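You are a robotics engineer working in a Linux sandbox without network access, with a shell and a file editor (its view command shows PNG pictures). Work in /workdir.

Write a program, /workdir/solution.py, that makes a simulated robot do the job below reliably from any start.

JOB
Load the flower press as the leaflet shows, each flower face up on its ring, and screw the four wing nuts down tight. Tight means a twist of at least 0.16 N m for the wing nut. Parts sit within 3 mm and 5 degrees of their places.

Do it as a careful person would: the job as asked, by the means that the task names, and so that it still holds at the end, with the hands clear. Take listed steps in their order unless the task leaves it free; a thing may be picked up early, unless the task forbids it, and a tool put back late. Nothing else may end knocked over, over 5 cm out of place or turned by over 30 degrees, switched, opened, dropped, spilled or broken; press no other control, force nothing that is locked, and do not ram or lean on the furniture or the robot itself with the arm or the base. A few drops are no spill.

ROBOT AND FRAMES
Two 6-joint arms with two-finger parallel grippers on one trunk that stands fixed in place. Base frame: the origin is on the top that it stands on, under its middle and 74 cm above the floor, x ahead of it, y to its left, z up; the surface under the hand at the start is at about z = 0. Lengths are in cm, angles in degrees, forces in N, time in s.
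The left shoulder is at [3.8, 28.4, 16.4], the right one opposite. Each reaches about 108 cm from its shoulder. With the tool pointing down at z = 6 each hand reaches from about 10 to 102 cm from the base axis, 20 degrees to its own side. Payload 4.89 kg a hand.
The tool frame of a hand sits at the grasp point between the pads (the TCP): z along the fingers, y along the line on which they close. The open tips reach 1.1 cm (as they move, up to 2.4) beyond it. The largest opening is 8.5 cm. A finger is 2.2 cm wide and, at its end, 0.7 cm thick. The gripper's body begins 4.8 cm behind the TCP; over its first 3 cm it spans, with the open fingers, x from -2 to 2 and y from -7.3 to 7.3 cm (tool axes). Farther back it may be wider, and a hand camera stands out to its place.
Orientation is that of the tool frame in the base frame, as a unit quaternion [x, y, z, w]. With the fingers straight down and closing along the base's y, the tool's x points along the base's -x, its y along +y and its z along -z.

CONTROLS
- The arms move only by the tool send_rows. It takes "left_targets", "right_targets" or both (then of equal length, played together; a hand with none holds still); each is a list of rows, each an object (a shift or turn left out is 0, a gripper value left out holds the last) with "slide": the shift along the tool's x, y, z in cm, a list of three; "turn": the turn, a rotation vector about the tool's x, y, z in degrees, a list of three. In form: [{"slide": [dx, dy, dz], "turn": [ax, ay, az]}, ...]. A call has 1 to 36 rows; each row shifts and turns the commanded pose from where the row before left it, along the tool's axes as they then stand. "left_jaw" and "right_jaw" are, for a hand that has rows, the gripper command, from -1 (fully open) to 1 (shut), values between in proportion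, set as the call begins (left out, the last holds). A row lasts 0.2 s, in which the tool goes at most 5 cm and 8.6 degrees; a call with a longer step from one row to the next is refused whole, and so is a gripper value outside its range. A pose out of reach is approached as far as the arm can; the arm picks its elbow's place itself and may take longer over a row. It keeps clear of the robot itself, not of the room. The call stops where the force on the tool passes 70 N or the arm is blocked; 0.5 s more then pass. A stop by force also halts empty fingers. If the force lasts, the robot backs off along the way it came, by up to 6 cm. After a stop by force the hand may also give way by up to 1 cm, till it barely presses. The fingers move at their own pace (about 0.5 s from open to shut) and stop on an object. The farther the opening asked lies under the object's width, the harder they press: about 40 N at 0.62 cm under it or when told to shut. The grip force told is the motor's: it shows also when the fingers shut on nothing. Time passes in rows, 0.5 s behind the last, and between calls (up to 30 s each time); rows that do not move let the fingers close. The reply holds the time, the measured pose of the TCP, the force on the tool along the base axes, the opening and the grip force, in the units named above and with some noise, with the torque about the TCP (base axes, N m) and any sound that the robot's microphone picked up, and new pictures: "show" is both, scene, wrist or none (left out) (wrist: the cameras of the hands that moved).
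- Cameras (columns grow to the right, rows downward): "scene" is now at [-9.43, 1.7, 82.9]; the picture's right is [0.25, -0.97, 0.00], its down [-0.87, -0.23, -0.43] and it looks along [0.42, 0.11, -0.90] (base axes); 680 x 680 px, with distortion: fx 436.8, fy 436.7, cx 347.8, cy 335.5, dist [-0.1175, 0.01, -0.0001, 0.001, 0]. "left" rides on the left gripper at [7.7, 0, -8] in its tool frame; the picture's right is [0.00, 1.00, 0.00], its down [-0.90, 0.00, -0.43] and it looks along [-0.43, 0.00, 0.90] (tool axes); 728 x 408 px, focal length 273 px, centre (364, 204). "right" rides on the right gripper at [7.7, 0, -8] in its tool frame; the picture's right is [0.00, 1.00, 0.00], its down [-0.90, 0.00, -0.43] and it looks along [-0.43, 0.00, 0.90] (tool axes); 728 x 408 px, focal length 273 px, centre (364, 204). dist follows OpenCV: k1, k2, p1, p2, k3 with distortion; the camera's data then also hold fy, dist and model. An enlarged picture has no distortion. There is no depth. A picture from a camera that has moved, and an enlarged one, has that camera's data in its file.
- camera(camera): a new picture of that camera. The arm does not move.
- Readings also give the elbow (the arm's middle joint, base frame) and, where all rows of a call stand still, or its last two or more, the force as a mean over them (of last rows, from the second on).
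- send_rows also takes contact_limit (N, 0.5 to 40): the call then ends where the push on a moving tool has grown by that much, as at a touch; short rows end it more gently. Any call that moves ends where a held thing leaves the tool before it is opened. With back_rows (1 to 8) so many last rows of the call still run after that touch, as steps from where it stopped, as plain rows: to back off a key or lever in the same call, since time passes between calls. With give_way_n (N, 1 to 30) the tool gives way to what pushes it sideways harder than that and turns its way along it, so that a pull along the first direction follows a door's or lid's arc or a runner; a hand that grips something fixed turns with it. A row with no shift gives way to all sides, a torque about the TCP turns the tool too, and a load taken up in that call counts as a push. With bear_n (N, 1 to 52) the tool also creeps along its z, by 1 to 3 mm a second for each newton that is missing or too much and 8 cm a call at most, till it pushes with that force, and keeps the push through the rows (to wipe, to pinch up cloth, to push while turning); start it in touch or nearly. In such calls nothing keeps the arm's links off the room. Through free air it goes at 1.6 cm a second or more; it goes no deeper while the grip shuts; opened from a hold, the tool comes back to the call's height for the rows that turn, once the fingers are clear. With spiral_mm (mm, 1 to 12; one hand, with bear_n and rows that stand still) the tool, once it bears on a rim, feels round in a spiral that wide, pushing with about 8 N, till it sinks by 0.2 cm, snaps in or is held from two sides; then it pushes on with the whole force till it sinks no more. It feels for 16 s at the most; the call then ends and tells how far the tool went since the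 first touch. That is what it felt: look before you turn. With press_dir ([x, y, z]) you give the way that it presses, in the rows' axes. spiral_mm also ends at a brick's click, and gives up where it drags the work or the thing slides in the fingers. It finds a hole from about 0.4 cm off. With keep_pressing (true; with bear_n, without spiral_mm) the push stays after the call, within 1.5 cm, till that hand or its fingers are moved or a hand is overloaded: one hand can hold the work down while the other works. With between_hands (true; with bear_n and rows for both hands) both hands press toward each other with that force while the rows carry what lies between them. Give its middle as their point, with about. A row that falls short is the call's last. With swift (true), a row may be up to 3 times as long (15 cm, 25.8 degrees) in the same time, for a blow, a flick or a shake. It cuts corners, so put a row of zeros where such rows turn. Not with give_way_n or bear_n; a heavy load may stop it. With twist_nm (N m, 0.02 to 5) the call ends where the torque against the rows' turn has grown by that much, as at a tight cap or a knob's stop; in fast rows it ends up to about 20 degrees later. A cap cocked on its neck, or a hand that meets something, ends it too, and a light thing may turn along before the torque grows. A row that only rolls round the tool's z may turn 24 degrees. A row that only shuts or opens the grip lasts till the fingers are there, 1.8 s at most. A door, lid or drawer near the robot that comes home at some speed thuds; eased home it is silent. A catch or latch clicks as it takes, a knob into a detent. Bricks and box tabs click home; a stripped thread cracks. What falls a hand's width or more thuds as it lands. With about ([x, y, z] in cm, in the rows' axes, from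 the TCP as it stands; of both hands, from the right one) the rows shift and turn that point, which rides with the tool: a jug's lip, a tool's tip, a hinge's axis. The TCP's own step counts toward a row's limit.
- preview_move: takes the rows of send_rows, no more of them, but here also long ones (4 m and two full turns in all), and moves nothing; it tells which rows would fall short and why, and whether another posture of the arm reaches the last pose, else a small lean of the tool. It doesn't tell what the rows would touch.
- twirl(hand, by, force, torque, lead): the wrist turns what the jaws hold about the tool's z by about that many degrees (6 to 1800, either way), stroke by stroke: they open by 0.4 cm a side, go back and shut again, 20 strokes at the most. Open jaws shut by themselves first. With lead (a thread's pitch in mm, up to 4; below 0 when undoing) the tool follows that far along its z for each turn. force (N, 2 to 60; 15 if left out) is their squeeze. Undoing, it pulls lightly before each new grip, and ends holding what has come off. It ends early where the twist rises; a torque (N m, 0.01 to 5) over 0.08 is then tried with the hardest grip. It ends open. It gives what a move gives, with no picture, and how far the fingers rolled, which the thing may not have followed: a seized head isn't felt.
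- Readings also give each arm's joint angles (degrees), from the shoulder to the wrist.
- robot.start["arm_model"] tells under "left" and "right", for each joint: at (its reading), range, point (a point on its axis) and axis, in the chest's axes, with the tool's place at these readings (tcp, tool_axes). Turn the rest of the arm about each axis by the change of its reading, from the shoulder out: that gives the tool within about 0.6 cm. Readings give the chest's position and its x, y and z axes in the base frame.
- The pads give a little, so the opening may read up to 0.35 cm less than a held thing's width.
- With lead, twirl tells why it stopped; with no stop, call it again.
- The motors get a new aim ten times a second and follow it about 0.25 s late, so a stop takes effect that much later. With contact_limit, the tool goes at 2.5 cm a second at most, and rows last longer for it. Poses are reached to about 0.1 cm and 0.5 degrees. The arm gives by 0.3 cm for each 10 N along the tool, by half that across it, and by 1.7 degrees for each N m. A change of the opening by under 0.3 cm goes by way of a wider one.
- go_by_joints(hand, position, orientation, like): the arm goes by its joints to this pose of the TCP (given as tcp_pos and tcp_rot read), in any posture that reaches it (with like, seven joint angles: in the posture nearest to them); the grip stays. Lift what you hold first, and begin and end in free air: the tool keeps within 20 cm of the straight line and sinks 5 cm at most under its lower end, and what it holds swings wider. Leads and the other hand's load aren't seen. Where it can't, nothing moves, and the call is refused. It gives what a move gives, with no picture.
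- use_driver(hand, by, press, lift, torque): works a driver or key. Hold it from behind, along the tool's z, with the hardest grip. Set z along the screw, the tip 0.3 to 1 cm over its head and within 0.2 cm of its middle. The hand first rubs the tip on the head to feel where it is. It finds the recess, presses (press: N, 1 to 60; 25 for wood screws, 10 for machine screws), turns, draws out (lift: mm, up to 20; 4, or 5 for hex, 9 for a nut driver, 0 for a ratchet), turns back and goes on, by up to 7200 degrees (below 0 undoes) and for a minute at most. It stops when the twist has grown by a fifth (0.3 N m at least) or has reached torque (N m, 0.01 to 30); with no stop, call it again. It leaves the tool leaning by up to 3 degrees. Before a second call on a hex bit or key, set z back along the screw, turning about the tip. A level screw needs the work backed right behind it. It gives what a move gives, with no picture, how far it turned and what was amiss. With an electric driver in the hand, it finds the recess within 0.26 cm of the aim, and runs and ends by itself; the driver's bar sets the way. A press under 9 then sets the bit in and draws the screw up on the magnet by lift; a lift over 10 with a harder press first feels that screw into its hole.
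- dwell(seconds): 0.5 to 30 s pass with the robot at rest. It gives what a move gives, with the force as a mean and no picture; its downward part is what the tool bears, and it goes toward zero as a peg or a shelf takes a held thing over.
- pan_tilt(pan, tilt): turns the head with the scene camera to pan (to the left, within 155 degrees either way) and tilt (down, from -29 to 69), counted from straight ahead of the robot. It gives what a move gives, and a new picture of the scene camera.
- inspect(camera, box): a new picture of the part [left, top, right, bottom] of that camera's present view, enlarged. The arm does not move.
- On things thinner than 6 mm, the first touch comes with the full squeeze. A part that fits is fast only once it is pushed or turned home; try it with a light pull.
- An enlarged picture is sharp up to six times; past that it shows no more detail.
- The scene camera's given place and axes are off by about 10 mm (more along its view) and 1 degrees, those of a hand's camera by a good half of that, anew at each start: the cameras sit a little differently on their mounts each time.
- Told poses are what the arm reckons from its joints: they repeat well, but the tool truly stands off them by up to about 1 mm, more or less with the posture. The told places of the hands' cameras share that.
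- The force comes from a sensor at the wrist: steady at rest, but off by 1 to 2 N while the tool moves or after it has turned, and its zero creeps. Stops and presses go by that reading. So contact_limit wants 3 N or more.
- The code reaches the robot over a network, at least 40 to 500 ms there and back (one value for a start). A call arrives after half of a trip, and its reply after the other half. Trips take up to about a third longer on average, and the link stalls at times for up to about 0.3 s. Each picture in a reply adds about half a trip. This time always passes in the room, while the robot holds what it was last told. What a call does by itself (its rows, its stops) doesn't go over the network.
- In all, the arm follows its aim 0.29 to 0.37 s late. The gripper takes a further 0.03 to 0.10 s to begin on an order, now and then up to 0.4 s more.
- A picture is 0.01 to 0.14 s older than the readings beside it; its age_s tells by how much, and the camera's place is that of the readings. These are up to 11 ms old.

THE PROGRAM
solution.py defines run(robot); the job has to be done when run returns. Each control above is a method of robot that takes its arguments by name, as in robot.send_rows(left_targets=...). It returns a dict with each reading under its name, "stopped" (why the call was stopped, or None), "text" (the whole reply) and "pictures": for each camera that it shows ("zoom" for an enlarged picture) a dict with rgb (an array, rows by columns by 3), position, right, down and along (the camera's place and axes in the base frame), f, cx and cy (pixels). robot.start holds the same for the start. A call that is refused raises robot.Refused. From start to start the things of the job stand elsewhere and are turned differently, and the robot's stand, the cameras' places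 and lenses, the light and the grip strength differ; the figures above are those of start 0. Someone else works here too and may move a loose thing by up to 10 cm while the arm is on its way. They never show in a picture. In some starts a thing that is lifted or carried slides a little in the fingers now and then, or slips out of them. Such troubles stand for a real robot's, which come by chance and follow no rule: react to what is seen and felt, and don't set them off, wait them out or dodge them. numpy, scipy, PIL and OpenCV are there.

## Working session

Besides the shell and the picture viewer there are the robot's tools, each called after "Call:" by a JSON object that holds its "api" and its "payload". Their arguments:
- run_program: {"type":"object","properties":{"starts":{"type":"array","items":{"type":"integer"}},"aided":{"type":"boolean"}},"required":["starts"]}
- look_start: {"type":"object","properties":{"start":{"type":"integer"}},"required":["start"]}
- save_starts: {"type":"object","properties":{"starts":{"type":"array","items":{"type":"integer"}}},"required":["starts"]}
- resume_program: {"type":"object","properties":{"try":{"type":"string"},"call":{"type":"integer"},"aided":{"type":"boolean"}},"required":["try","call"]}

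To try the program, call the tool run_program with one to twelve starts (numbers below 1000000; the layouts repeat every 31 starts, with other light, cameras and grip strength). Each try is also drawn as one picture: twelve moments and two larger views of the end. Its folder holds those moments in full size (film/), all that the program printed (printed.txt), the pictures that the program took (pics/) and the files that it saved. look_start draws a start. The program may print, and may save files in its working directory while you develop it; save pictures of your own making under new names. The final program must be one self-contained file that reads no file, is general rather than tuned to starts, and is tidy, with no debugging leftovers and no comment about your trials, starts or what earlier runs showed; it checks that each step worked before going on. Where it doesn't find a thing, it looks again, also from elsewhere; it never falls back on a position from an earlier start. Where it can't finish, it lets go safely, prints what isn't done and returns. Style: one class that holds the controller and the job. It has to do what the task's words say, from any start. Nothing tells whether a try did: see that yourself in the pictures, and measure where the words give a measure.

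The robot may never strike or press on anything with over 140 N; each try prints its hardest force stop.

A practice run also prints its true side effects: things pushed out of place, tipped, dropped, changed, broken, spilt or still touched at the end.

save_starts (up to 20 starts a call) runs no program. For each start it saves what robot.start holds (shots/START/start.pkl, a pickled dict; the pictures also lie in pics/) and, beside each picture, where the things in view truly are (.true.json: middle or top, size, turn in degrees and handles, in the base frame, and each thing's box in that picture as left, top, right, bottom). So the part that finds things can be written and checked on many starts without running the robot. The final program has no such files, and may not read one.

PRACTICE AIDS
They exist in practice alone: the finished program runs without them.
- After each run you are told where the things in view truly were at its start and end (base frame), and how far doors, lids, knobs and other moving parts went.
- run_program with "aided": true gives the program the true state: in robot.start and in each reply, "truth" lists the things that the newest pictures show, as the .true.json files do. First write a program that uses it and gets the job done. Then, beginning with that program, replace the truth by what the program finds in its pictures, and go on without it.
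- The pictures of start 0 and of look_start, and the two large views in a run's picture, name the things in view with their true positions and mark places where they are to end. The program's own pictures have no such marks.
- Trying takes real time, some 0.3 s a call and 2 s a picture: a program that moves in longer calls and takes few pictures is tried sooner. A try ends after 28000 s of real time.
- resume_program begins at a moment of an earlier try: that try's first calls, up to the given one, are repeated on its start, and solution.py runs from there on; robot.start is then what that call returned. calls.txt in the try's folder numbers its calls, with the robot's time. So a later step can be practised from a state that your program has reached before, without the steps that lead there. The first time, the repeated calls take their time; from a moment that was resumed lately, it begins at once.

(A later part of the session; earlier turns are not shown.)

```bash
cd /workdir; cat src/00_head.py src/10_geom.py src/15_clear.py src/20_motion.py
```

```text
"""Loads the flower press: pad, daisies, pad, gerbera, pad, top board, washers, wing nuts."""
from contextlib import suppress
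from functools import partial
from itertools import combinations, islice, product
from types import SimpleNamespace

import cv2
import numpy as np
from scipy import ndimage
from scipy.optimize import least_squares
from scipy.spatial.transform import Rotation

UP = np.array([0.0, 0.0, 1.0])
ORIGIN = (0.0, 0.0, 0.0)
NO_LOAD = np.zeros((0, 4))
OTHER = {"left": "right", "right": "left"}
CORNERS = ((1, 1), (1, -1), (-1, -1), (-1, 1))
CROSSWISE = ((1, 1), (-1, -1), (1, -1), (-1, 1))

# Sizes of the parts, in cm.
BASE_HALF, BASE_TOP, BEVEL = 8.0, 1.8, 0.13
BOLT_OFFSET, BOLT_TOP, BOLT_TIP_RADIUS = 6.2, 7.7, 0.3
BLOCK_HALF, BLOCK_TOP = 4.5, 2.5
PAD_HALF, PAD_SIDE_HALF, PAD_THICK = 7.4, 4.2, 0.7
RING_OFFSET, RING_RADIUS, MIDDLE_RING_RADIUS = 2.915, 2.245, 2.955
BOARD_HALF, BOARD_THICK, BOARD_RING_RADIUS = 8.0, 1.2, 4.09
FLOWER_THICK, HEART_HEIGHT, FLOWER_TOP = 0.5, 0.3, 2.3
WASHER_RADIUS, WASHER_HOLE, WASHER_THICK, WASHER_TOP, WASHER_SPACING = 1.2, 0.42, 0.2, 2.0, 5.0
BOSS_HEIGHT, BOSS_RADIUS, BORE_RADIUS, THREAD_PITCH = 1.0, 0.72, 0.43, 0.125
POT_RADIUS, POT_TOP = 7.0, 13.0
LEAFLET_HALF, LEAFLET_LENGTH, LEAFLET_SLOPE = 21.0, 33.0, 54.0

# Parts that are gripped from above: their width between the fingers, how far under that the fingers are told
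# to go, how far the finger tips reach below the face that is measured, that face's height above the part's
# foot, and the heights that the part may lie on.
GRIPS = {
    "daisy": SimpleNamespace(width=4.0, squeeze=0.11, depth=0.5, face=HEART_HEIGHT, rests=(2.0, 0, 1.0)),
    "gerbera": SimpleNamespace(width=5.44, squeeze=0.11, depth=0.5, face=HEART_HEIGHT, rests=(2.0, 0, 1.0)),
    "board": SimpleNamespace(width=3.0, squeeze=3.0, depth=-0.6, face=BOARD_THICK, rests=(BLOCK_TOP, 0)),
    "washer": SimpleNamespace(width=2.4, squeeze=0.4, depth=0.6, face=WASHER_THICK, rests=(1.8, 0, 0.8)),
    "nut": SimpleNamespace(width=3.85, squeeze=0.55, depth=0.0, face=BOSS_HEIGHT, rests=(0, 0.8)),
    "boss": SimpleNamespace(width=1.44, squeeze=0.4, depth=0.7, face=BOSS_HEIGHT, rests=(0, 0.8)),
}
FLOWERS = ("daisy", "gerbera")
FINGER_HALF = 1.1
# How far the idle arm may be swung outward, and how far a hand may lean to reach in beside an arm's foot.
SWINGS, LEANS = (0, 90, 145), (-20, -35, -50, -65)
# Pinching a pad: the openings of the fingers, and the slope in degrees at which it is carried.
SCOOP_OPENING, LOWER_OPENING, PAD_DEPTH, PAD_LIFT = 4.0, 2.8, 1.6, 24.0
# Twists on a wing nut in N m: the one aimed at, and the least that counts as tight with a margin.
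AIMED_TWIST, LEAST_TWIST = 0.26, 0.21
NUT_OPENING = 4.8
TRIES = 6

# The room that each thing takes: middles and half sizes of boxes, from the middle of its upper face.
BOXES = {
    "stack": [((0, 0, -3), (8, 8, 3))],
    "bolts": [((6.2 * x, 6.2 * y, 3), (0.4, 0.4, 2.9)) for x, y in CORNERS],
    "pad": [((0, 0, -2), half) for half in ((7.4, 4.2, 2), (4.2, 7.4, 2), (6.2, 6.2, 2))],
    "block": [((0, 0, -2), (4.5, 4.5, 2))],
    "board": [((0, 0, -2), (8, 8, 2)), ((0, 0, 1.5), (1.5, 1.5, 1.5))],
    "daisy": [((0, 0, -1.5), (2, 2, 1.5))],
    "gerbera": [((0, 0, -1.5), (2.7, 2.7, 1.5))],
    "washer": [((0, 0, -1), (1.2, 1.2, 1))],
    "nut": [((0, 0, 0), (1.9, 0.9, 1.5))],
    "lid": [((0, 0, 1.5), (1.5, 1.5, 1.5))],
    "fitted nut": [((0, 0, 0), (1.9, 1.9, 1.2))],
    "pot": [((0, 0, -6), (7.5, 7.5, 8))],
    "leaflet": [((16.5, 0, -1), (17.5, 22, 1.5))],
    "wall": [((20, 0, 0), (20, 200, 200))],
}

# Colours are log(red / green) and log(blue / green).
TABLE_COLOUR = (-0.21, -0.16)
LIGHTER, GREENER = (1, 1, 1), (-1, 1, 0)
# Which of x, y, z and the turns about them a fit may change.
LEVEL, FLOATING, FREE = [0, 1, 5], [0, 1, 2, 5], [0, 1, 2, 3, 4, 5]


class FlowerPress:
    """Controller and job. Poses are 4x4 matrices in the base frame, in cm."""

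    def __init__(self, robot):
        self.robot = robot
        self.now = dict(robot.start)
        self.arms = {hand: self.read_arm(hand) for hand in ("left", "right")}
        self.things, self.rail_places = [], []
        self.press = {}
        self.stack = self.bolts = self.rail = self.held = None
        self.level = BASE_TOP
        self.pad_shift = np.eye(4)
        self.busy, self.swing = "left", 0
        self.load = {hand: NO_LOAD for hand in self.arms}
        pictures = robot.start["pictures"]
        self.mounts = {hand: np.linalg.inv(self.pose(hand)) @ self.told_pose(pictures[hand]) for hand in self.arms}
        self.corrections = {camera: np.eye(4) for camera in pictures}
        self.gains = {camera: np.ones(3) for camera in pictures}
        for camera, picture in pictures.items():
            self.balance_colours(camera, picture)
        self.whole = {camera: self.view(camera, picture) for camera, picture in pictures.items()}
        self.models = self.make_models()
        self.finders = {"pad": self.find_pads, "board": self.find_boards, "daisy": self.find_daisies,
                        "gerbera": self.find_gerberas, "washer": self.find_washers, "nut": self.find_nuts}

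    # ------------------------------------------------------------ geometry

    @staticmethod
    def frame(position=(0, 0, 0), rotation=None):
        pose = np.eye(4)
        pose[:3, 3] = position
        if rotation is not None:
            pose[:3, :3] = rotation
        return pose

    @staticmethod
    def spin(axis, degrees):
        return cv2.Rodrigues(np.asarray(axis, float) * np.radians(degrees))[0]

    @staticmethod
    def apply(pose, points):
        return np.asarray(points, float) @ pose[:3, :3].T + pose[:3, 3]

    @staticmethod
    def wrap(angle, period=360.0):
        return (angle + period / 2) % period - period / 2

    @staticmethod
    def yaw_of(pose):
        return np.degrees(np.arctan2(pose[1, 0], pose[0, 0]))

    @staticmethod
    def angle_about(axis, start, end):
        start, end = start - axis * (axis @ start), end - axis * (axis @ end)
        return np.degrees(np.arctan2(axis @ np.cross(start, end), start @ end))

    @staticmethod
    def gap(start, end):
        """Distance and angle from one pose to another."""
        turn = Rotation.from_matrix(start[:3, :3].T @ end[:3, :3]).magnitude()
        return np.linalg.norm(end[:3, 3] - start[:3, 3]), np.degrees(turn)

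    @staticmethod
    def coordinates(pose):
        """Position, and rotation vector in degrees."""
        return np.r_[pose[:3, 3], Rotation.from_matrix(pose[:3, :3]).as_rotvec(degrees=True)]

    def flat(self, position, yaw=0.0):
        return self.frame(position, self.spin(UP, yaw))

    def shifted(self, pose, shift):
        return self.frame(shift) @ pose

    def pointing_down(self, position, yaw=0.0, lean=0.0):
        """Tool pose with the fingers down; the camera looks toward yaw, more so with lean."""
        return self.frame(position, self.spin(UP, yaw) @ self.spin((0, 1, 0), 180 - lean))

    def between(self, start, end, share):
        turn = Rotation.from_matrix(start[:3, :3].T @ end[:3, :3]).as_rotvec()
        return self.frame(start[:3, 3] + share * (end[:3, 3] - start[:3, 3]),
                          start[:3, :3] @ cv2.Rodrigues(turn * share)[0])

    @staticmethod
    def tip_reach(opening):
        """How far the finger tips stand beyond the TCP."""
        return 2.4 - 0.93 * (5.715 - np.sqrt(5.715 ** 2 - (opening / 2 - 0.5) ** 2))

    # ---------------------------------------------------------- kinematics

    def read_arm(self, hand):
        model = self.robot.start["arm_model"][hand]
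        real = [i for i, axis in enumerate(model["axis"]) if any(axis)]
        chest = self.frame(self.now["chest position"], np.array(self.now["chest axes"]).T)
        axes = np.array(model["axis"])[real] @ chest[:3, :3].T
        axes /= np.linalg.norm(axes, axis=1, keepdims=True)
        points = self.apply(chest, np.array(model["point"])[real])
        tool_axes = Rotation.from_matrix(np.array(model["tool_axes"]).T).as_matrix()
        tool = chest @ self.frame(model["tcp"], tool_axes)
        wrist = points[5] + axes[5] * (axes[5] @ (points[4] - points[5]))
        elbow_cap = points[2] + axes[1] * (axes[1] @ (points[1] - points[2]))
        outward = (points[4] - points[3]) / np.linalg.norm(points[4] - points[3])
        onward = (wrist - points[4]) / np.linalg.norm(wrist - points[4])
        links = [(0, points[0], points[1] + 0.1 * (points[1] - points[0]), 6.5),
                 (1, points[1], elbow_cap, 6.0), (2, points[2], points[3], 4.5),
                 (3, points[3] - 4 * outward, points[4], 4.2), (4, points[4] - 4 * onward, wrist, 4.2),
                 (5, wrist - 4 * tool[:3, 2], tool[:3, 3] - 11.5 * tool[:3, 2], 4.0)]
        return SimpleNamespace(real=real, at=np.array(model["at"])[real], axes=axes, points=points, tool=tool,
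                               limits=np.array(model["range"])[real], wrist=wrist, links=links)

    def joints(self, hand):
        return np.array(self.now[hand + "_joint angles"], float)[self.arms[hand].real]

    def link_moves(self, hand, joints):
        arm, move, moves = self.arms[hand], np.eye(4), []
        for axis, point, turn in zip(arm.axes, arm.points, joints - arm.at):
            rotation = self.spin(axis, turn)
            move = move @ self.frame(point - rotation @ point, rotation)
            moves.append(move)
        return moves

    def forward(self, hand, joints):
        return self.link_moves(hand, joints)[-1] @ self.arms[hand].tool

    def inverse(self, hand, pose):
        """Joint angles for a tool pose in the elbow-up posture, or None where there are none."""
        arm = self.arms[hand]
        foot, normal = arm.points[0], arm.axes[1]
        move = pose @ np.linalg.inv(arm.tool)
        wrist = self.apply(move, arm.wrist) - foot
        offset, radius = (arm.wrist - foot) @ normal, np.hypot(*wrist[:2])
        if radius < abs(offset) + 2.5:
            return None
        pan = self.angle_about(UP, normal, wrist) + np.degrees(np.arccos(offset / radius))
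        rotation = self.spin(UP, -pan) @ move[:3, :3]
        roll_axis = rotation @ arm.axes[5]
        if abs(roll_axis @ normal) > 0.96:
            return None
        pitch = self.angle_about(normal, np.cross(normal, arm.axes[5]), np.cross(normal, roll_axis))
        pitched = self.spin(normal, pitch)
        swing = self.angle_about(pitched @ arm.axes[4], pitched @ arm.axes[5], roll_axis)
        swung = pitched @ self.spin(arm.axes[4], swing)
        roll = self.angle_about(roll_axis, swung @ arm.tool[:3, 0], rotation @ arm.tool[:3, 0])
        end = foot + self.spin(UP, -pan) @ wrist + pitched @ (arm.points[3] - arm.wrist)
        upper, fore, span = (v - normal * (v @ normal) for v in (
            arm.points[2] - arm.points[1], arm.points[3] - arm.points[2], end - arm.points[1]))
        cosine = (span @ span - upper @ upper - fore @ fore) / (2 * np.linalg.norm(upper) * np.linalg.norm(fore))
        if abs(cosine) > 0.97:
            return None
        bent = self.angle_about(normal, upper, fore)
        bend = np.sign(bent) * np.degrees(np.arccos(cosine)) - bent
        lift = self.angle_about(normal, upper + self.spin(normal, bend) @ fore, span)
        turns = np.array([pan * arm.axes[0][2], lift, bend * np.sign(arm.axes[2] @ normal),
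                          (pitch - lift - bend) * np.sign(arm.axes[3] @ normal), swing, roll])
        middle = arm.limits.mean(axis=1)
        joints = middle + self.wrap(arm.at + turns - middle)
        inside = (joints > arm.limits[:, 0] + 4) & (joints < arm.limits[:, 1] - 4)
        return joints if inside.all() else None

    # ----------------------------------------------------------- clearance

    def boxes(self, ignore):
        """Moves into the frames of the things' boxes, and the boxes' half sizes."""
        boxes = [(np.linalg.inv(thing.pose @ self.frame(middle)), half) for thing in self.things
                 if not any(thing is other for other in ignore) for middle, half in BOXES[thing.kind]]
        boxes.append((self.frame((0, 0, 50)), (200, 200, 50 - 3 * any(other == "table" for other in ignore))))
        return [np.array(part) for part in zip(*boxes)]

    def spheres(self, hand, joints, opening):
        """Rows of x, y, z, radius that cover the upper arm, the rest of the arm, and the hand with its load."""
        arm, moves, parts = self.arms[hand], self.link_moves(hand, joints), []
        for link, start, end, radius in arm.links:
            points = np.linspace(start, end, int(np.linalg.norm(end - start) / 3) + 2)
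            parts.append(np.c_[self.apply(moves[link], points), np.full(len(points), radius)])
        half = opening / 2
        tool = [(0, 0, -7.5, 2.8), (7.7, 0, -8.5, 2.4), (5, 0, -10.5, 2.0)]
        for side in (-1, 1):
            tool += [(0, side * (4.5 + opening / 10), -6.5, 2.0), (0, side * (half + 1.2), -3.0, 1.5),
                     (0, side * (half + 0.3), self.tip_reach(opening) - 1.2, 1.1)]
        tool = np.vstack([tool, self.load[hand]])
        tool[:, :3] = self.apply(moves[-1] @ arm.tool, tool[:, :3])
        return np.vstack(parts[:2]), np.vstack(parts[2:]), tool

    @staticmethod
    def sphere_gap(first, second):
        distance = np.linalg.norm(first[:, None, :3] - second[None, :, :3], axis=2)
        return (distance - first[:, None, 3] - second[None, :, 3]).min()

    def clearance(self, hand, poses, opening=None, ignore=(), give_up=-np.inf):
        """Least gap between the arm and all else over a run of poses; -inf if it can't follow them.

        ignore holds things to leave out; with "table" that too, and with "parked" the other arm counts as parked.
        """
        opening = self.width(hand) if opening is None else opening
        other = OTHER[hand]
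        parked = any(item == "parked" for item in ignore)
        posture = self.inverse(other, self.parking(other)) if parked else self.joints(other)
        others = np.vstack(self.spheres(other, posture, self.width(other)))
        feet = np.array([(*arm.points[0][:2], z, 6.5) for arm in self.arms.values() for z in range(1, 18, 4)])
        mast = np.vstack([np.linspace((0, 0, 10, 2.2), (-14, 0, 80, 2.2), 24), (0, 0, 1, 5.5), (0, 0, 9, 5), (-7, 0, 10, 3)])
        mast[:, :3] = self.apply(self.flat(ORIGIN, self.now["head pan, tilt"][0]), mast[:, :3])
        into, halves = self.boxes(ignore)
        least, last = np.inf, None
        for pose in poses:
            joints = self.inverse(hand, pose)
            if joints is None or (last is not None and np.abs(joints - last).max() > 45):
                return -np.inf
            last = joints
            upper, arm, tool = self.spheres(hand, joints, opening)
            moving = np.vstack([arm, tool])
            least = min(least, self.sphere_gap(np.vstack([upper, moving]), np.vstack([others, mast])) - 1.5,
                        self.sphere_gap(arm[-12:], np.vstack([feet, upper])) - 0.5,
                        self.sphere_gap(tool, np.vstack([feet, upper])) - 1.8)
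            out = np.abs(moving[:, :3] @ into[:, :3, :3].transpose(0, 2, 1) + into[:, None, :3, 3]) - halves[:, None]
            distance = np.linalg.norm(np.maximum(out, 0), axis=2) + np.minimum(out.max(axis=2), 0)
            least = min(least, (distance - moving[:, 3]).min())
            if least <= give_up:
                break
        return least

    def line(self, *poses):
        """Poses at short steps along straight lines through the given ones."""
        steps = [poses[0]]
        for start, end in zip(poses, poses[1:]):
            distance, angle = self.gap(start, end)
            count = int(max(distance / 3, angle / 7)) + 1
            steps += [self.between(start, end, (i + 1) / count) for i in range(count)]
        return steps

    def sweep(self, hand, start, end):
        """Poses on the way that turns all joints evenly from one pose to another."""
        first, last = self.inverse(hand, start), self.inverse(hand, end)
        if first is None or last is None:
            return [start, end]
        count = int(max(np.abs(last - first).max() / 6, self.gap(start, end)[0] / 3.5)) + 1
        errors = [np.linalg.inv(self.forward(hand, joints)) @ pose for joints, pose in ((first, start), (last, end))]
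        return [self.forward(hand, first + share * (last - first)) @ self.between(*errors, share)
                for share in np.linspace(0, 1, count + 1)]

    def detours(self, hand, start, goal):
        """Runs of poses from start to goal, from the most direct to the highest and widest."""
        foot = self.arms[hand].points[0]
        for wide, height in sorted(product((0, 10, 20), (0, 14, 20, 27, 36)), key=sum):
            first, last = (self.shifted(pose, UP * max(0, height - pose[2, 3])) for pose in (start, goal))
            for way in (self.line, partial(self.sweep, hand)):
                middle = way(first, last)
                if wide:
                    halfway = middle[len(middle) // 2]
                    outward = (halfway[:3, 3] - foot) * (1, 1, 0)
                    halfway = self.shifted(halfway, outward * wide / np.linalg.norm(outward))
                    middle = way(first, halfway) + way(halfway, last)[1:]
                yield self.line(start, first)[:-1] + middle + self.line(last, goal)[1:]
        ends = [self.shifted(pose, UP * max(0, 14 - pose[2, 3])) for pose in (start, goal)]
        joints = [self.inverse(hand, pose) for pose in ends]
        if joints[0] is not None and joints[1] is not None:
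            for offset in np.random.default_rng(0).normal(0, 25, (60, 6)):
                via = self.forward(hand, np.mean(joints, axis=0) + offset)
                if via[2, 3] > 15:
                    yield (self.line(start, ends[0])[:-1] + self.sweep(hand, ends[0], via)[:-1]
                           + self.sweep(hand, via, ends[1]) + self.line(ends[1], goal)[1:])

    def routes(self, hand, start, goal, opening=None, ignore=()):
        """Clear runs of poses from start to goal: those with ample room, then the tight ones."""
        ends = [self.clearance(hand, [pose], opening, ignore) for pose in (start, goal)]
        ample, least, tight = min(1.5, min(ends) - 0.2), min(0.2, min(ends) - 0.3), []
        for poses in self.detours(hand, start, goal) if np.isfinite(ends).all() else ():
            room = self.clearance(hand, poses, opening, ignore, least)
            if room >= ample:
                yield poses
            elif room > least:
                tight.append((room, poses))
        yield from (poses for _, poses in sorted(tight, key=lambda route: -route[0]))

    def in_reach(self, hand, poses):
        """Whether the robot itself finds that the arm can go through these poses from where it stands."""
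        turns = [sum(np.multiply(self.gap(*pair), (1, 0.5))) for pair in zip(poses, poses[1:])]
        kept = list(range(len(poses)))
        while len(kept) > 36:
            kept.pop(1 + int(np.argmin([sum(turns[before:after]) for before, after in zip(kept, kept[2:])])))
        rows = self.rows(self.pose(hand), [poses[index] for index in kept], np.inf, np.inf)
        try:
            text = self.call("preview_move", **{hand + "_targets": rows})["text"]
        except self.robot.Refused:
            return False
        if "fall short" in text: self.debug("preview", hand, poses[-1][:3, 3], text[:150])
        return "fall short" not in text

    def way_to(self, hand, goal, *onward, opening=None):
        """A clear route to goal that the arm can follow, and follow on from there; or None."""
        routes = islice(self.routes(hand, self.pose(hand), goal, opening), 1 if onward else 5)
        return next((poses for poses in routes if self.in_reach(hand, poses[1:] + list(onward))), None)

    def in_view(self, hand, pose, point):
        """How far the arm at a pose stays from the head camera's line of sight to a point."""
        camera = self.whole["scene"].told[:3, 3]
        sight = np.c_[np.linspace(point, camera, 30)[4:], np.zeros(26)]
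        return self.sphere_gap(sight, np.vstack(self.spheres(hand, self.inverse(hand, pose), 1.0)[:2]))

    # -------------------------------------------------------------- motion

    @staticmethod
    def require(condition, trouble):
        if not condition:
            raise RuntimeError(trouble)

    def call(self, control, **arguments):
        reply = getattr(self.robot, control)(**arguments)
        self.now.update(reply)
        return reply

    def pose(self, hand):
        return self.frame(self.now[hand + "_tcp_pos"], Rotation.from_quat(self.now[hand + "_tcp_rot"]).as_matrix())

    def width(self, hand):
        return self.now[hand + "_width"]

    def rows(self, start, poses, step, swing):
        rows = []
        for end in poses:
            distance, angle = self.gap(start, end)
            count = int(max(1, np.ceil(distance / step), np.ceil(angle / swing)))
            last = start
            for i in range(1, count + 1):
                pose = self.between(start, end, i / count)
                change = np.linalg.inv(last) @ pose
                turn = Rotation.from_matrix(change[:3, :3]).as_rotvec(degrees=True)
                rows.append({"slide": change[:3, 3].tolist(), "turn": turn.tolist()})
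                last = pose
            start = end
        return rows

    def move(self, hand, *poses, step=3.0, swing=8.0, opening=None, **options):
        """Takes the tool along straight lines through the poses; returns why it stopped, if it did."""
        rows = self.rows(self.pose(hand), poses, step, swing)
        if opening is not None:
            options[hand + "_jaw"] = self.jaw_value(opening)
        for first in range(0, len(rows), 36):
            stopped = self.call("send_rows", **{hand + "_targets": rows[first:first + 36]}, **options)["stopped"]
            if stopped:
                return stopped
        return None

    @staticmethod
    def jaw_value(opening):
        return float(np.clip(1 - opening / 4.25, -1, 1))

    def set_jaws(self, hand, opening):
        for _ in range(3):
            reply = self.call("send_rows", **{hand + "_targets": [{}], hand + "_jaw": self.jaw_value(opening)})
            if not reply["stopped"]:
                break
        return self.width(hand)

    def roll(self, hand, degrees, step=23.0, sink=0.0, **options):
        """Turns the tool about its own axis; clockwise for a tool that points down."""
        count = int(np.ceil(abs(degrees) / step))
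        row = {"turn": [0, 0, degrees / count], "slide": [0, 0, sink / count]}
        return self.call("send_rows", **{hand + "_targets": [row] * count}, **options)["stopped"]

    def slide(self, hand, shift, step=1.0, **options):
        """Shifts the commanded pose along the base axes and leaves its orientation alone."""
        count = int(np.clip(np.ceil(np.linalg.norm(shift) / step), 1, 36))
        row = {"slide": (self.pose(hand)[:3, :3].T @ np.asarray(shift, float) / count).tolist()}
        return self.call("send_rows", **{hand + "_targets": [row] * count}, **options)["stopped"]

    def settle(self, hand, position, within=0.04, tries=5):
        """Nudges the TCP until it stands at position; the joints stick a little."""
        for _ in range(tries):
            error = np.asarray(position) - self.pose(hand)[:3, 3]
            if np.linalg.norm(error * (1, 1, 0.5)) <= within:
                return
            self.slide(hand, 0.8 * error)

    def travel(self, hand, goal, opening=None):
        """Goes to a pose in free air by a clear route."""
        self.busy = hand
        for _ in range(3):
            poses = self.way_to(hand, goal, opening=max(self.width(hand), opening or 0))
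            self.require(poses, f"the {hand} hand has no clear way to {goal[:3, 3].round()}")
            kept = [pose for last, pose in zip(poses, poses[1:]) if max(self.gap(last, pose)) > 0.01] or [goal]
            stopped = self.move(hand, *kept, step=4.5, swing=8.4, opening=opening)
            distance, angle = self.gap(self.pose(hand), goal)
            if not stopped and distance < 1.0 and angle < 3:
                return
            if stopped and not ("left the tool" in stopped and self.still_held(hand)):
                break
        raise RuntimeError(f"the {hand} hand did not get to {goal[:3, 3].round()}: {stopped or 'it fell short'}")

    def viewpoint(self, hand, position, yaw, slant):
        """Tool pose that puts the camera at a position, looking down and slant degrees toward yaw."""
        axes = self.spin(UP, yaw) @ self.spin((0, 1, 0), 180 - slant) @ self.spin(UP, 90)
        return self.frame(position, axes) @ np.linalg.inv(self.mounts[hand] @ self.corrections[hand])
```

```bash
cd /workdir; cat src/30_vision.py src/35_find.py
```

```text
    # ------------------------------------------------------------ pictures

    @staticmethod
    def colours(rgb):
        """Lightness, redness and blueness, all as logarithms."""
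        logs = np.log(rgb + 3)
        return logs.mean(axis=-1), logs[..., 0] - logs[..., 1], logs[..., 2] - logs[..., 1]

    def balance_colours(self, camera, picture):
        """Takes a camera's colour cast from the green table top."""
        light, red, blue = self.colours(cv2.GaussianBlur(picture["rgb"].astype(np.float32), (0, 0), 1.0))
        green = (red < -0.08) & (blue < 0.1) & (blue - red < 0.25) & (light > 3.6)
        if green.mean() > 0.05:
            self.gains[camera] = np.exp([TABLE_COLOUR[0] - np.median(red[green]), 0,
                                         TABLE_COLOUR[1] - np.median(blue[green])])

    def told_pose(self, picture):
        axes = np.array([picture["right"], picture["down"], picture["along"]]).T
        return self.frame(picture["position"], Rotation.from_matrix(axes).as_matrix())

    def view(self, camera, picture):
        """A picture in balanced colours, with its camera's corrected pose."""
        rgb = cv2.GaussianBlur((picture["rgb"] * self.gains[camera]).astype(np.float32), (0, 0), 0.6)
        told = self.told_pose(picture)
        return SimpleNamespace(camera=camera, rgb=rgb, told=told, pose=told @ self.corrections[camera],
                               f=picture["f"], centre=np.array([picture["cx"], picture["cy"]]) - 0.5,
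                               lens=picture.get("dist", (0, 0))[:2])

    def look(self, camera):
        self.whole[camera] = self.view(camera, self.call("camera", camera=camera)["pictures"][camera])
        return self.whole[camera]

    def zoom(self, camera, middle, radius):
        """An enlarged picture of what lies within radius of a point."""
        whole = self.whole[camera]
        whole.pose = (whole.told if camera == "scene" else self.pose(camera) @ self.mounts[camera]) @ self.corrections[camera]
        size = np.array(whole.rgb.shape[1::-1])
        depth = self.apply(np.linalg.inv(whole.pose), middle)[2]
        half = size / size[1] * np.clip(whole.f * radius / depth, size[1] / 12, size[1] / 2)
        centre = np.clip(self.project(whole, middle), half, size - half)
        box = [int(round(value)) for value in (*(centre - half), *(centre + half))]
        return self.view(camera, self.call("inspect", camera=camera, box=box)["pictures"]["zoom"])

    def project(self, view, points):
        local = self.apply(np.linalg.inv(view.pose), points)
        plane = local[..., :2] / np.maximum(local[..., 2:], 1e-3)
        square = np.minimum((plane ** 2).sum(axis=-1, keepdims=True), 2.5)
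        return view.f * plane * (1 + view.lens[0] * square + view.lens[1] * square ** 2) + view.centre

    def sample(self, view, points):
        """The colours at a 2-D array of places; nan outside the picture."""
        pixels = np.clip(self.project(view, points), -9, 9999).astype(np.float32)
        return cv2.remap(view.rgb, pixels[..., 0], pixels[..., 1], cv2.INTER_LINEAR,
                         borderMode=cv2.BORDER_CONSTANT, borderValue=(np.nan,) * 3)

    def chart(self, view, pose, half, cell):
        """The picture laid out on the xy plane of pose, with a mask for each colour."""
        steps = np.arange(-round(half / cell), round(half / cell) + 1) * cell
        local = np.stack([*np.meshgrid(steps, steps, indexing="ij"), np.zeros((len(steps),) * 2)], axis=-1)
        places = self.apply(pose, local)
        rgb = self.sample(view, places)
        light, red, blue = self.colours(rgb)
        return SimpleNamespace(
            pose=pose, cell=cell, places=places, seen=np.isfinite(light), light=np.nan_to_num(light, nan=4.5),
            rgb=np.nan_to_num(rgb, nan=90),
            green=(red < -0.1) & (blue < -0.03) & (blue > -0.45) & (blue - red < 0.22),
            blue=(red < -0.1) & (blue - red >= 0.22),
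            wood=(red > 0.1) & (red < 0.38) & (blue < -0.2) & (blue > -0.58),
            brown=(red >= 0.3) & (blue < -0.12) & (blue > -0.7),
            yellow=(blue <= -0.58) & (red < 0.4),
            brass=blue < -0.75,
            pink=(red > 0.65) & (blue > 0.1),
            grey=(np.abs(red) < 0.11) & (blue > -0.17) & (blue < 0.13))

    def table_chart(self, view, height):
        """A coarse chart of what a picture shows of the level at that height."""
        axis, camera = view.pose[:3, 2], view.pose[:3, 3]
        middle = camera + axis * (camera[2] - height) / max(-axis[2], 0.5)
        return self.chart(view, self.flat((*middle[:2], height)), min(1.3 * camera[2], 62), 0.16)

    @staticmethod
    def grid(chart, half):
        steps = np.arange(-round(half / chart.cell), round(half / chart.cell) + 1) * chart.cell
        return np.meshgrid(steps, steps, indexing="ij")

    @staticmethod
    def cover(mask, shape):
        """For each cell, the mean of mask under a shape centred there."""
        return cv2.filter2D(mask.astype(np.float32), -1, shape.astype(np.float32) / shape.sum(),
                            borderType=cv2.BORDER_CONSTANT)

    def band(self, chart, mask, inner, outer):
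        radius = np.hypot(*self.grid(chart, outer))
        return self.cover(mask, (radius >= inner) & (radius <= outer))

    @staticmethod
    def peaks(chart, score, least, apart):
        """Cells of the best scores, no two nearer than apart."""
        score, found = score.copy(), []
        while score.max() > least and len(found) < 10:
            cell = np.unravel_index(score.argmax(), score.shape)
            found.append(cell)
            score[np.linalg.norm(chart.places - chart.places[cell], axis=2) < apart] = -np.inf
        return found

    def best_turns(self, chart, score_at, half, turns, least, apart):
        """Poses where score_at(x, y), given a turned grid, is best."""
        x, y = self.grid(chart, half)
        scores = np.array([score_at(x * np.cos(a) + y * np.sin(a), y * np.cos(a) - x * np.sin(a))
                           for a in np.radians(turns)])
        return [self.frame(chart.places[cell], chart.pose[:3, :3] @ self.spin(UP, turns[scores[:, *cell].argmax()]))
                for cell in self.peaks(chart, scores.max(axis=0), least, apart)]

    @staticmethod
    def dark_lines(chart):
        size = int(0.4 / chart.cell) * 2 + 1
        closed = cv2.morphologyEx(chart.light, cv2.MORPH_CLOSE, np.ones((size, size), np.uint8))
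        return np.clip((closed - chart.light - 0.04) / 0.12, 0, 1)

    # ------------------------------------------------------- model fitting

    @staticmethod
    def circles(centres, radius, mix, depth=None, count=36):
        """Model curve: a dark line, or with depth the rim of a part that thick (of a hole, if radius < 0).

        mix weighs red, green and blue so that the sum rises from the part to what lies behind it.
        """
        angles = np.linspace(0, 2 * np.pi, count, endpoint=False)
        normals = np.c_[np.cos(angles), np.sin(angles), np.zeros(count)]
        points = np.vstack([np.asarray(centre, float) + radius * normals for centre in centres])
        return SimpleNamespace(points=points, normals=np.tile(normals, (len(centres), 1)), mix=mix, depth=depth)

    def square(self, half, mix, depth):
        side = np.c_[np.full(20, half), np.linspace(0.8 - half, half - 0.8, 20), np.full(20, -BEVEL)]
        turns = [self.spin(UP, 90 * k).T for k in range(4)]
        return SimpleNamespace(points=np.vstack([side @ turn for turn in turns]), mix=mix, depth=depth,
                               normals=np.vstack([np.tile(turn[0], (20, 1)) for turn in turns]))

    def make_models(self):
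        """Curves that each part shows, in the frame of the middle of its upper face."""
        corners = np.c_[CORNERS, np.zeros(4)]
        return {
            "pad": [self.circles(corners * RING_OFFSET, RING_RADIUS, LIGHTER),
                    self.circles([ORIGIN], MIDDLE_RING_RADIUS, LIGHTER)],
            "board": [self.circles([ORIGIN], BOARD_RING_RADIUS, LIGHTER, count=72),
                      self.square(BOARD_HALF, GREENER, BOARD_THICK - 2 * BEVEL)],
            "base": [self.square(BASE_HALF, GREENER, BASE_TOP - 2 * BEVEL)],
            "daisy": [self.circles([ORIGIN], 0.54, (0, 0, 1), 0)],
            "gerbera": [self.circles([ORIGIN], 0.73, (1, -1, 0), 0)],
            "washer": [self.circles([ORIGIN], WASHER_RADIUS, (0, 0, -1), 0, 48),
                       self.circles([ORIGIN], -WASHER_HOLE, (0, 0, -1), 0, 24)],
        }

    def trace(self, view, model, pose, reach):
        """Searches across a model's curves; gives their points, normals and the rays to what was found."""
        steps = np.linspace(-reach, reach, 41)
        step, found = steps[1] - steps[0], [np.zeros((0, 3, 3))]
        camera = self.apply(np.linalg.inv(pose), view.pose[:3, 3])
        pixel = np.linalg.norm(camera) / view.f
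        for curve in model:
            side_shows = ((camera - curve.points) * curve.normals).sum(axis=1) > 0
            points = curve.points - np.outer(side_shows, UP * (curve.depth or 0))
            profiles = self.sample(view, self.apply(
                pose, points[:, None] + steps[:, None] * curve.normals[:, None])) @ np.array(curve.mix, float)
            seen = np.isfinite(profiles).all(axis=1)
            if not seen.any():
                continue
            order, blur = (2, max(0.05, pixel)) if curve.depth is None else (1, pixel)
            sigma = max(1.0, blur / step)
            response = ndimage.gaussian_filter1d(profiles[seen], sigma, axis=1, order=order, mode="nearest") * sigma ** order
            best = response[:, 1:-1].argmax(axis=1) + 1
            before, peak, after = (response[np.arange(len(best)), best + k] for k in (-1, 0, 1))
            offset = steps[best] + step * np.clip((before - after) / np.minimum(
                2 * (before - 2 * peak + after), -1e-9), -1, 1)
            points, normals = points[seen], curve.normals[seen]
            rays = self.apply(np.linalg.inv(view.pose) @ pose, points + offset[:, None] * normals)
            found.append(np.stack([points, normals, rays], axis=1)[peak > max(0.3 * np.percentile(peak, 70), 3.0)])
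        return np.vstack(found).transpose(1, 0, 2)

    def misfit(self, traced, camera, pose):
        """How far each traced point lies off its curve, in cm."""
        points, normals, rays = traced
        local = np.linalg.inv(pose) @ camera
        rays = rays @ local[:3, :3].T
        hits = local[:3, 3] + rays * ((points[:, 2] - local[2, 3]) / rays[:, 2])[:, None]
        return ((hits - points) * normals).sum(axis=1)

    def nudged(self, pose, change):
        """pose after a shift (cm) and a turn (degrees) along its own axes."""
        return pose @ self.frame(change[:3], cv2.Rodrigues(np.radians(change[3:6]))[0])

    def fit(self, views, name, pose, free=LEVEL, reaches=(0.7, 0.4, 0.2, 0.15)):
        """Fits a model's pose to pictures; also gives the share of its curves that was found there."""
        model, free = self.models[name], np.eye(6)[free]
        for reach in reaches:
            traces = [self.trace(view, model, pose, reach) for view in views]
            if sum(len(traced[0]) for traced in traces) < 12:
                return pose, 0.0

            def errors(change):
                moved = self.nudged(pose, change @ free)
                return np.concatenate([self.misfit(traced, view.pose, moved) for traced, view in zip(traces, views)])

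            solved = least_squares(errors, np.zeros(len(free)), loss="cauchy", f_scale=reach / 6, max_nfev=25)
            pose = self.nudged(pose, solved.x @ free)
        total = len(views) * sum(len(curve.points) for curve in model)
        return pose, (np.abs(solved.fun) < reaches[-1] / 3).sum() / total

    # ------------------------------------------------------------- finders

    def find_rings(self, chart):
        """Rough poses of the ring patterns of pads in a chart."""
        blue = self.band(chart, chart.blue, 0, 6.5) > 0.55
        lines = cv2.GaussianBlur(self.dark_lines(chart), (0, 0), 1.0)

        def score(x, y):
            rings = np.abs(np.hypot(np.abs(x) - RING_OFFSET, np.abs(y) - RING_OFFSET) - RING_RADIUS) < 0.15
            return (self.cover(lines, rings) - self.cover(lines, np.hypot(x, y) < 6)) * blue

        return self.best_turns(chart, score, 6, range(0, 90, 6), 0.08, 9)

    def find_pads(self, view, height=BLOCK_TOP + PAD_THICK):
        """Poses of the upper faces of pads that lie near that height."""
        fits = [self.fit([view], "pad", pose, FLOATING) for pose in self.find_rings(self.table_chart(view, height))]
        return [pose for pose, share in fits if share > 0.55]

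    def find_boards(self, view, height=BLOCK_TOP + BOARD_THICK):
        chart = self.table_chart(view, height)
        lines = self.dark_lines(chart)
        ring = self.band(chart, lines, BOARD_RING_RADIUS - 0.2, BOARD_RING_RADIUS + 0.2)
        score = (ring - self.band(chart, lines, 4.7, 6)) * (self.band(chart, chart.wood, 4.7, 7.5) > 0.6)
        fits = []
        for cell in self.peaks(chart, score, 0.12, 9):
            near = self.chart(view, self.flat(chart.places[cell]), 11.5, 0.16)
            x, y = self.grid(near, 11.5)
            turns = np.radians(np.arange(0, 90, 2))
            inside = [near.wood[np.maximum(np.abs(x * np.cos(a) + y * np.sin(a)),
                                           np.abs(y * np.cos(a) - x * np.sin(a))) < BOARD_HALF].mean() for a in turns]
            pose = self.flat(chart.places[cell], np.degrees(turns[np.argmax(inside)]))
            fits.append(self.fit([view], "board", pose, FLOATING))
        return [pose for pose, share in fits if share > 0.5]

    def find_bases(self, view):
        chart = self.table_chart(view, BASE_TOP)
        plain = self.band(chart, self.dark_lines(chart), 0, 4.5) < 0.03

        def score(x, y):
            size = np.maximum(np.abs(x), np.abs(y))
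            return plain * (self.cover(chart.wood, size < BASE_HALF - 0.3)
                            + self.cover(chart.green, (size > BASE_HALF + 0.5) & (size < BASE_HALF + 1.5)) / 2)

        poses = self.best_turns(chart, score, 13.5, range(-45, 45, 4), 1.1, 12)
        fits = [self.fit([view], "base", pose, FLOATING, (1.0, 0.6, 0.4, 0.3)) for pose in poses]
        return [pose for pose, share in fits if share > 0.4]

    @staticmethod
    def paper(chart):
        """Mask of the leaflet with its drawings, and of the wall."""
        bright = chart.grey & (chart.light > np.median(chart.light[chart.green]) + 0.1 if chart.green.any() else True)
        labels, _ = ndimage.label(ndimage.binary_closing(bright, iterations=int(0.35 / chart.cell)))
        large = np.bincount(labels.ravel()) * chart.cell ** 2 > 80
        large[0] = False
        rest, _ = ndimage.label(~large[labels] & chart.seen)
        table = np.bincount(rest.ravel(), chart.green.ravel()) * chart.cell ** 2 > 15
        table[0] = False
        return ~table[rest] & chart.seen

    def find_daisies(self, view, height=FLOWER_TOP):
        chart = self.table_chart(view, height)
        score = np.minimum(self.band(chart, chart.yellow, 0, 0.4), self.band(chart, chart.grey, 0.85, 1.4))
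        score -= self.band(chart, chart.grey, 2.3, 3.0)
        return [self.flat(chart.places[cell]) for cell in self.peaks(chart, score, 0.45, 3)]

    def find_gerberas(self, view, height=FLOWER_TOP):
        chart = self.table_chart(view, height)
        score = self.band(chart, chart.pink, 1.0, 2.3) - self.band(chart, chart.pink, 3.0, 3.6)
        return [self.flat(chart.places[cell]) for cell in self.peaks(chart, score, 0.6, 4)]

    def find_washers(self, view, height=WASHER_TOP):
        chart = self.table_chart(view, height)
        ground = chart.green | chart.wood | chart.brown | chart.blue
        score = (np.minimum(self.band(chart, chart.grey, 0.6, 1.0), self.band(chart, ground, 1.6, 2.1))
                 - self.band(chart, chart.yellow, 0, 0.5))
        ring = self.band(chart, chart.light, 0.6, 1.0)
        score *= ring > np.maximum(self.band(chart, chart.light, 0, 0.2) + 0.08,
                                   self.band(chart, chart.light, 1.6, 2.1) + 0.15)
        score *= self.band(chart, chart.light ** 2, 0.6, 1.0) - ring ** 2 < 0.15 ** 2
        return [self.flat(chart.places[cell]) for cell in self.peaks(chart, score, 0.65, 2.2)]

    def find_nuts(self, view, height=BOSS_HEIGHT):
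        chart = self.table_chart(view, height)
        yellow = chart.yellow & (self.band(chart, chart.grey, 0, 1.5) < 0.45)
        labels, count = ndimage.label(ndimage.binary_dilation(yellow, iterations=2))
        poses = []
        for label in range(1, count + 1):
            blob = yellow & (labels == label)
            places = chart.places[blob]
            if 1.0 < len(places) * chart.cell ** 2 < 9 and chart.brass[blob].mean() > 0.15:
                wings = np.linalg.eigh(np.cov(places[:, :2].T))[1][:, 1]
                poses.append(self.flat(places.mean(axis=0), np.degrees(np.arctan2(wings[1], wings[0]))))
        return poses

    def find_flat_ring(self, view, pose, inner, outer, within):
        """The middle of a flat metal ring or disc near a pose, and how well it shows."""
        cell = 0.015
        chart = self.chart(view, pose, within + outer + 0.1, cell)
        blur = max(1.2, 0.7 * self.gap(view.pose, pose)[0] / view.f / cell)
        slopes = ndimage.gaussian_gradient_magnitude(np.log(chart.rgb + 20), blur, axes=(0, 1))
        edges = np.minimum(slopes.max(axis=2) * blur / 0.03, 1)
        rims = np.mean([self.band(chart, edges, radius - cell, radius + cell) for radius in (inner, outer) if radius], axis=0)
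        score = rims - self.band(chart, edges, inner and inner + 0.07, outer - 0.07)
        score *= np.linalg.norm(chart.places - pose[:3, 3], axis=2) < within
        best = np.unravel_index(score.argmax(), score.shape)
        return self.frame(chart.places[best], pose[:3, :3]), score[best]

    @staticmethod
    def table_top(chart):
        """Mask of the green table with all that stands on it."""
        labels, _ = ndimage.label(chart.green)
        large = np.bincount(labels.ravel()) * chart.cell ** 2 > 60
        large[0] = False
        hull = np.zeros(labels.shape, np.uint8)
        if large.any():
            cv2.fillConvexPoly(hull, cv2.convexHull(np.argwhere(large[labels])[:, ::-1].astype(np.int32)), 1)
        return hull > 0

    def find_pots(self, view):
        chart = self.table_chart(view, POT_TOP)
        score = self.band(chart, chart.brown, 0, POT_RADIUS)
        return [self.flat(chart.places[cell]) for cell in self.peaks(chart, score, 0.85, 3 * POT_RADIUS)]

    def find_leaflets(self, view):
        """Poses of the leaflet's face, from the middle of its foot line."""
        chart = self.table_chart(view, 0)
        paper = self.paper(chart)

        def score(x, y):
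            behind, within = (x > 0) & (x < 2), np.abs(y) < LEAFLET_HALF
            ends = behind & ~within & (np.abs(y) < LEAFLET_HALF + 4)
            return (self.cover(paper, behind & within) + self.cover(chart.green, ends) / 2
                    + self.cover(chart.green | chart.wood | chart.brown, (x > -2) & (x <= 0) & within))

        feet = self.best_turns(chart, score, LEAFLET_HALF + 4, range(-24, 25, 2), 1.8, 200)
        return [self.nudged(foot, (0, 0, 0, 0, -LEAFLET_SLOPE, 0)) for foot in feet]
```

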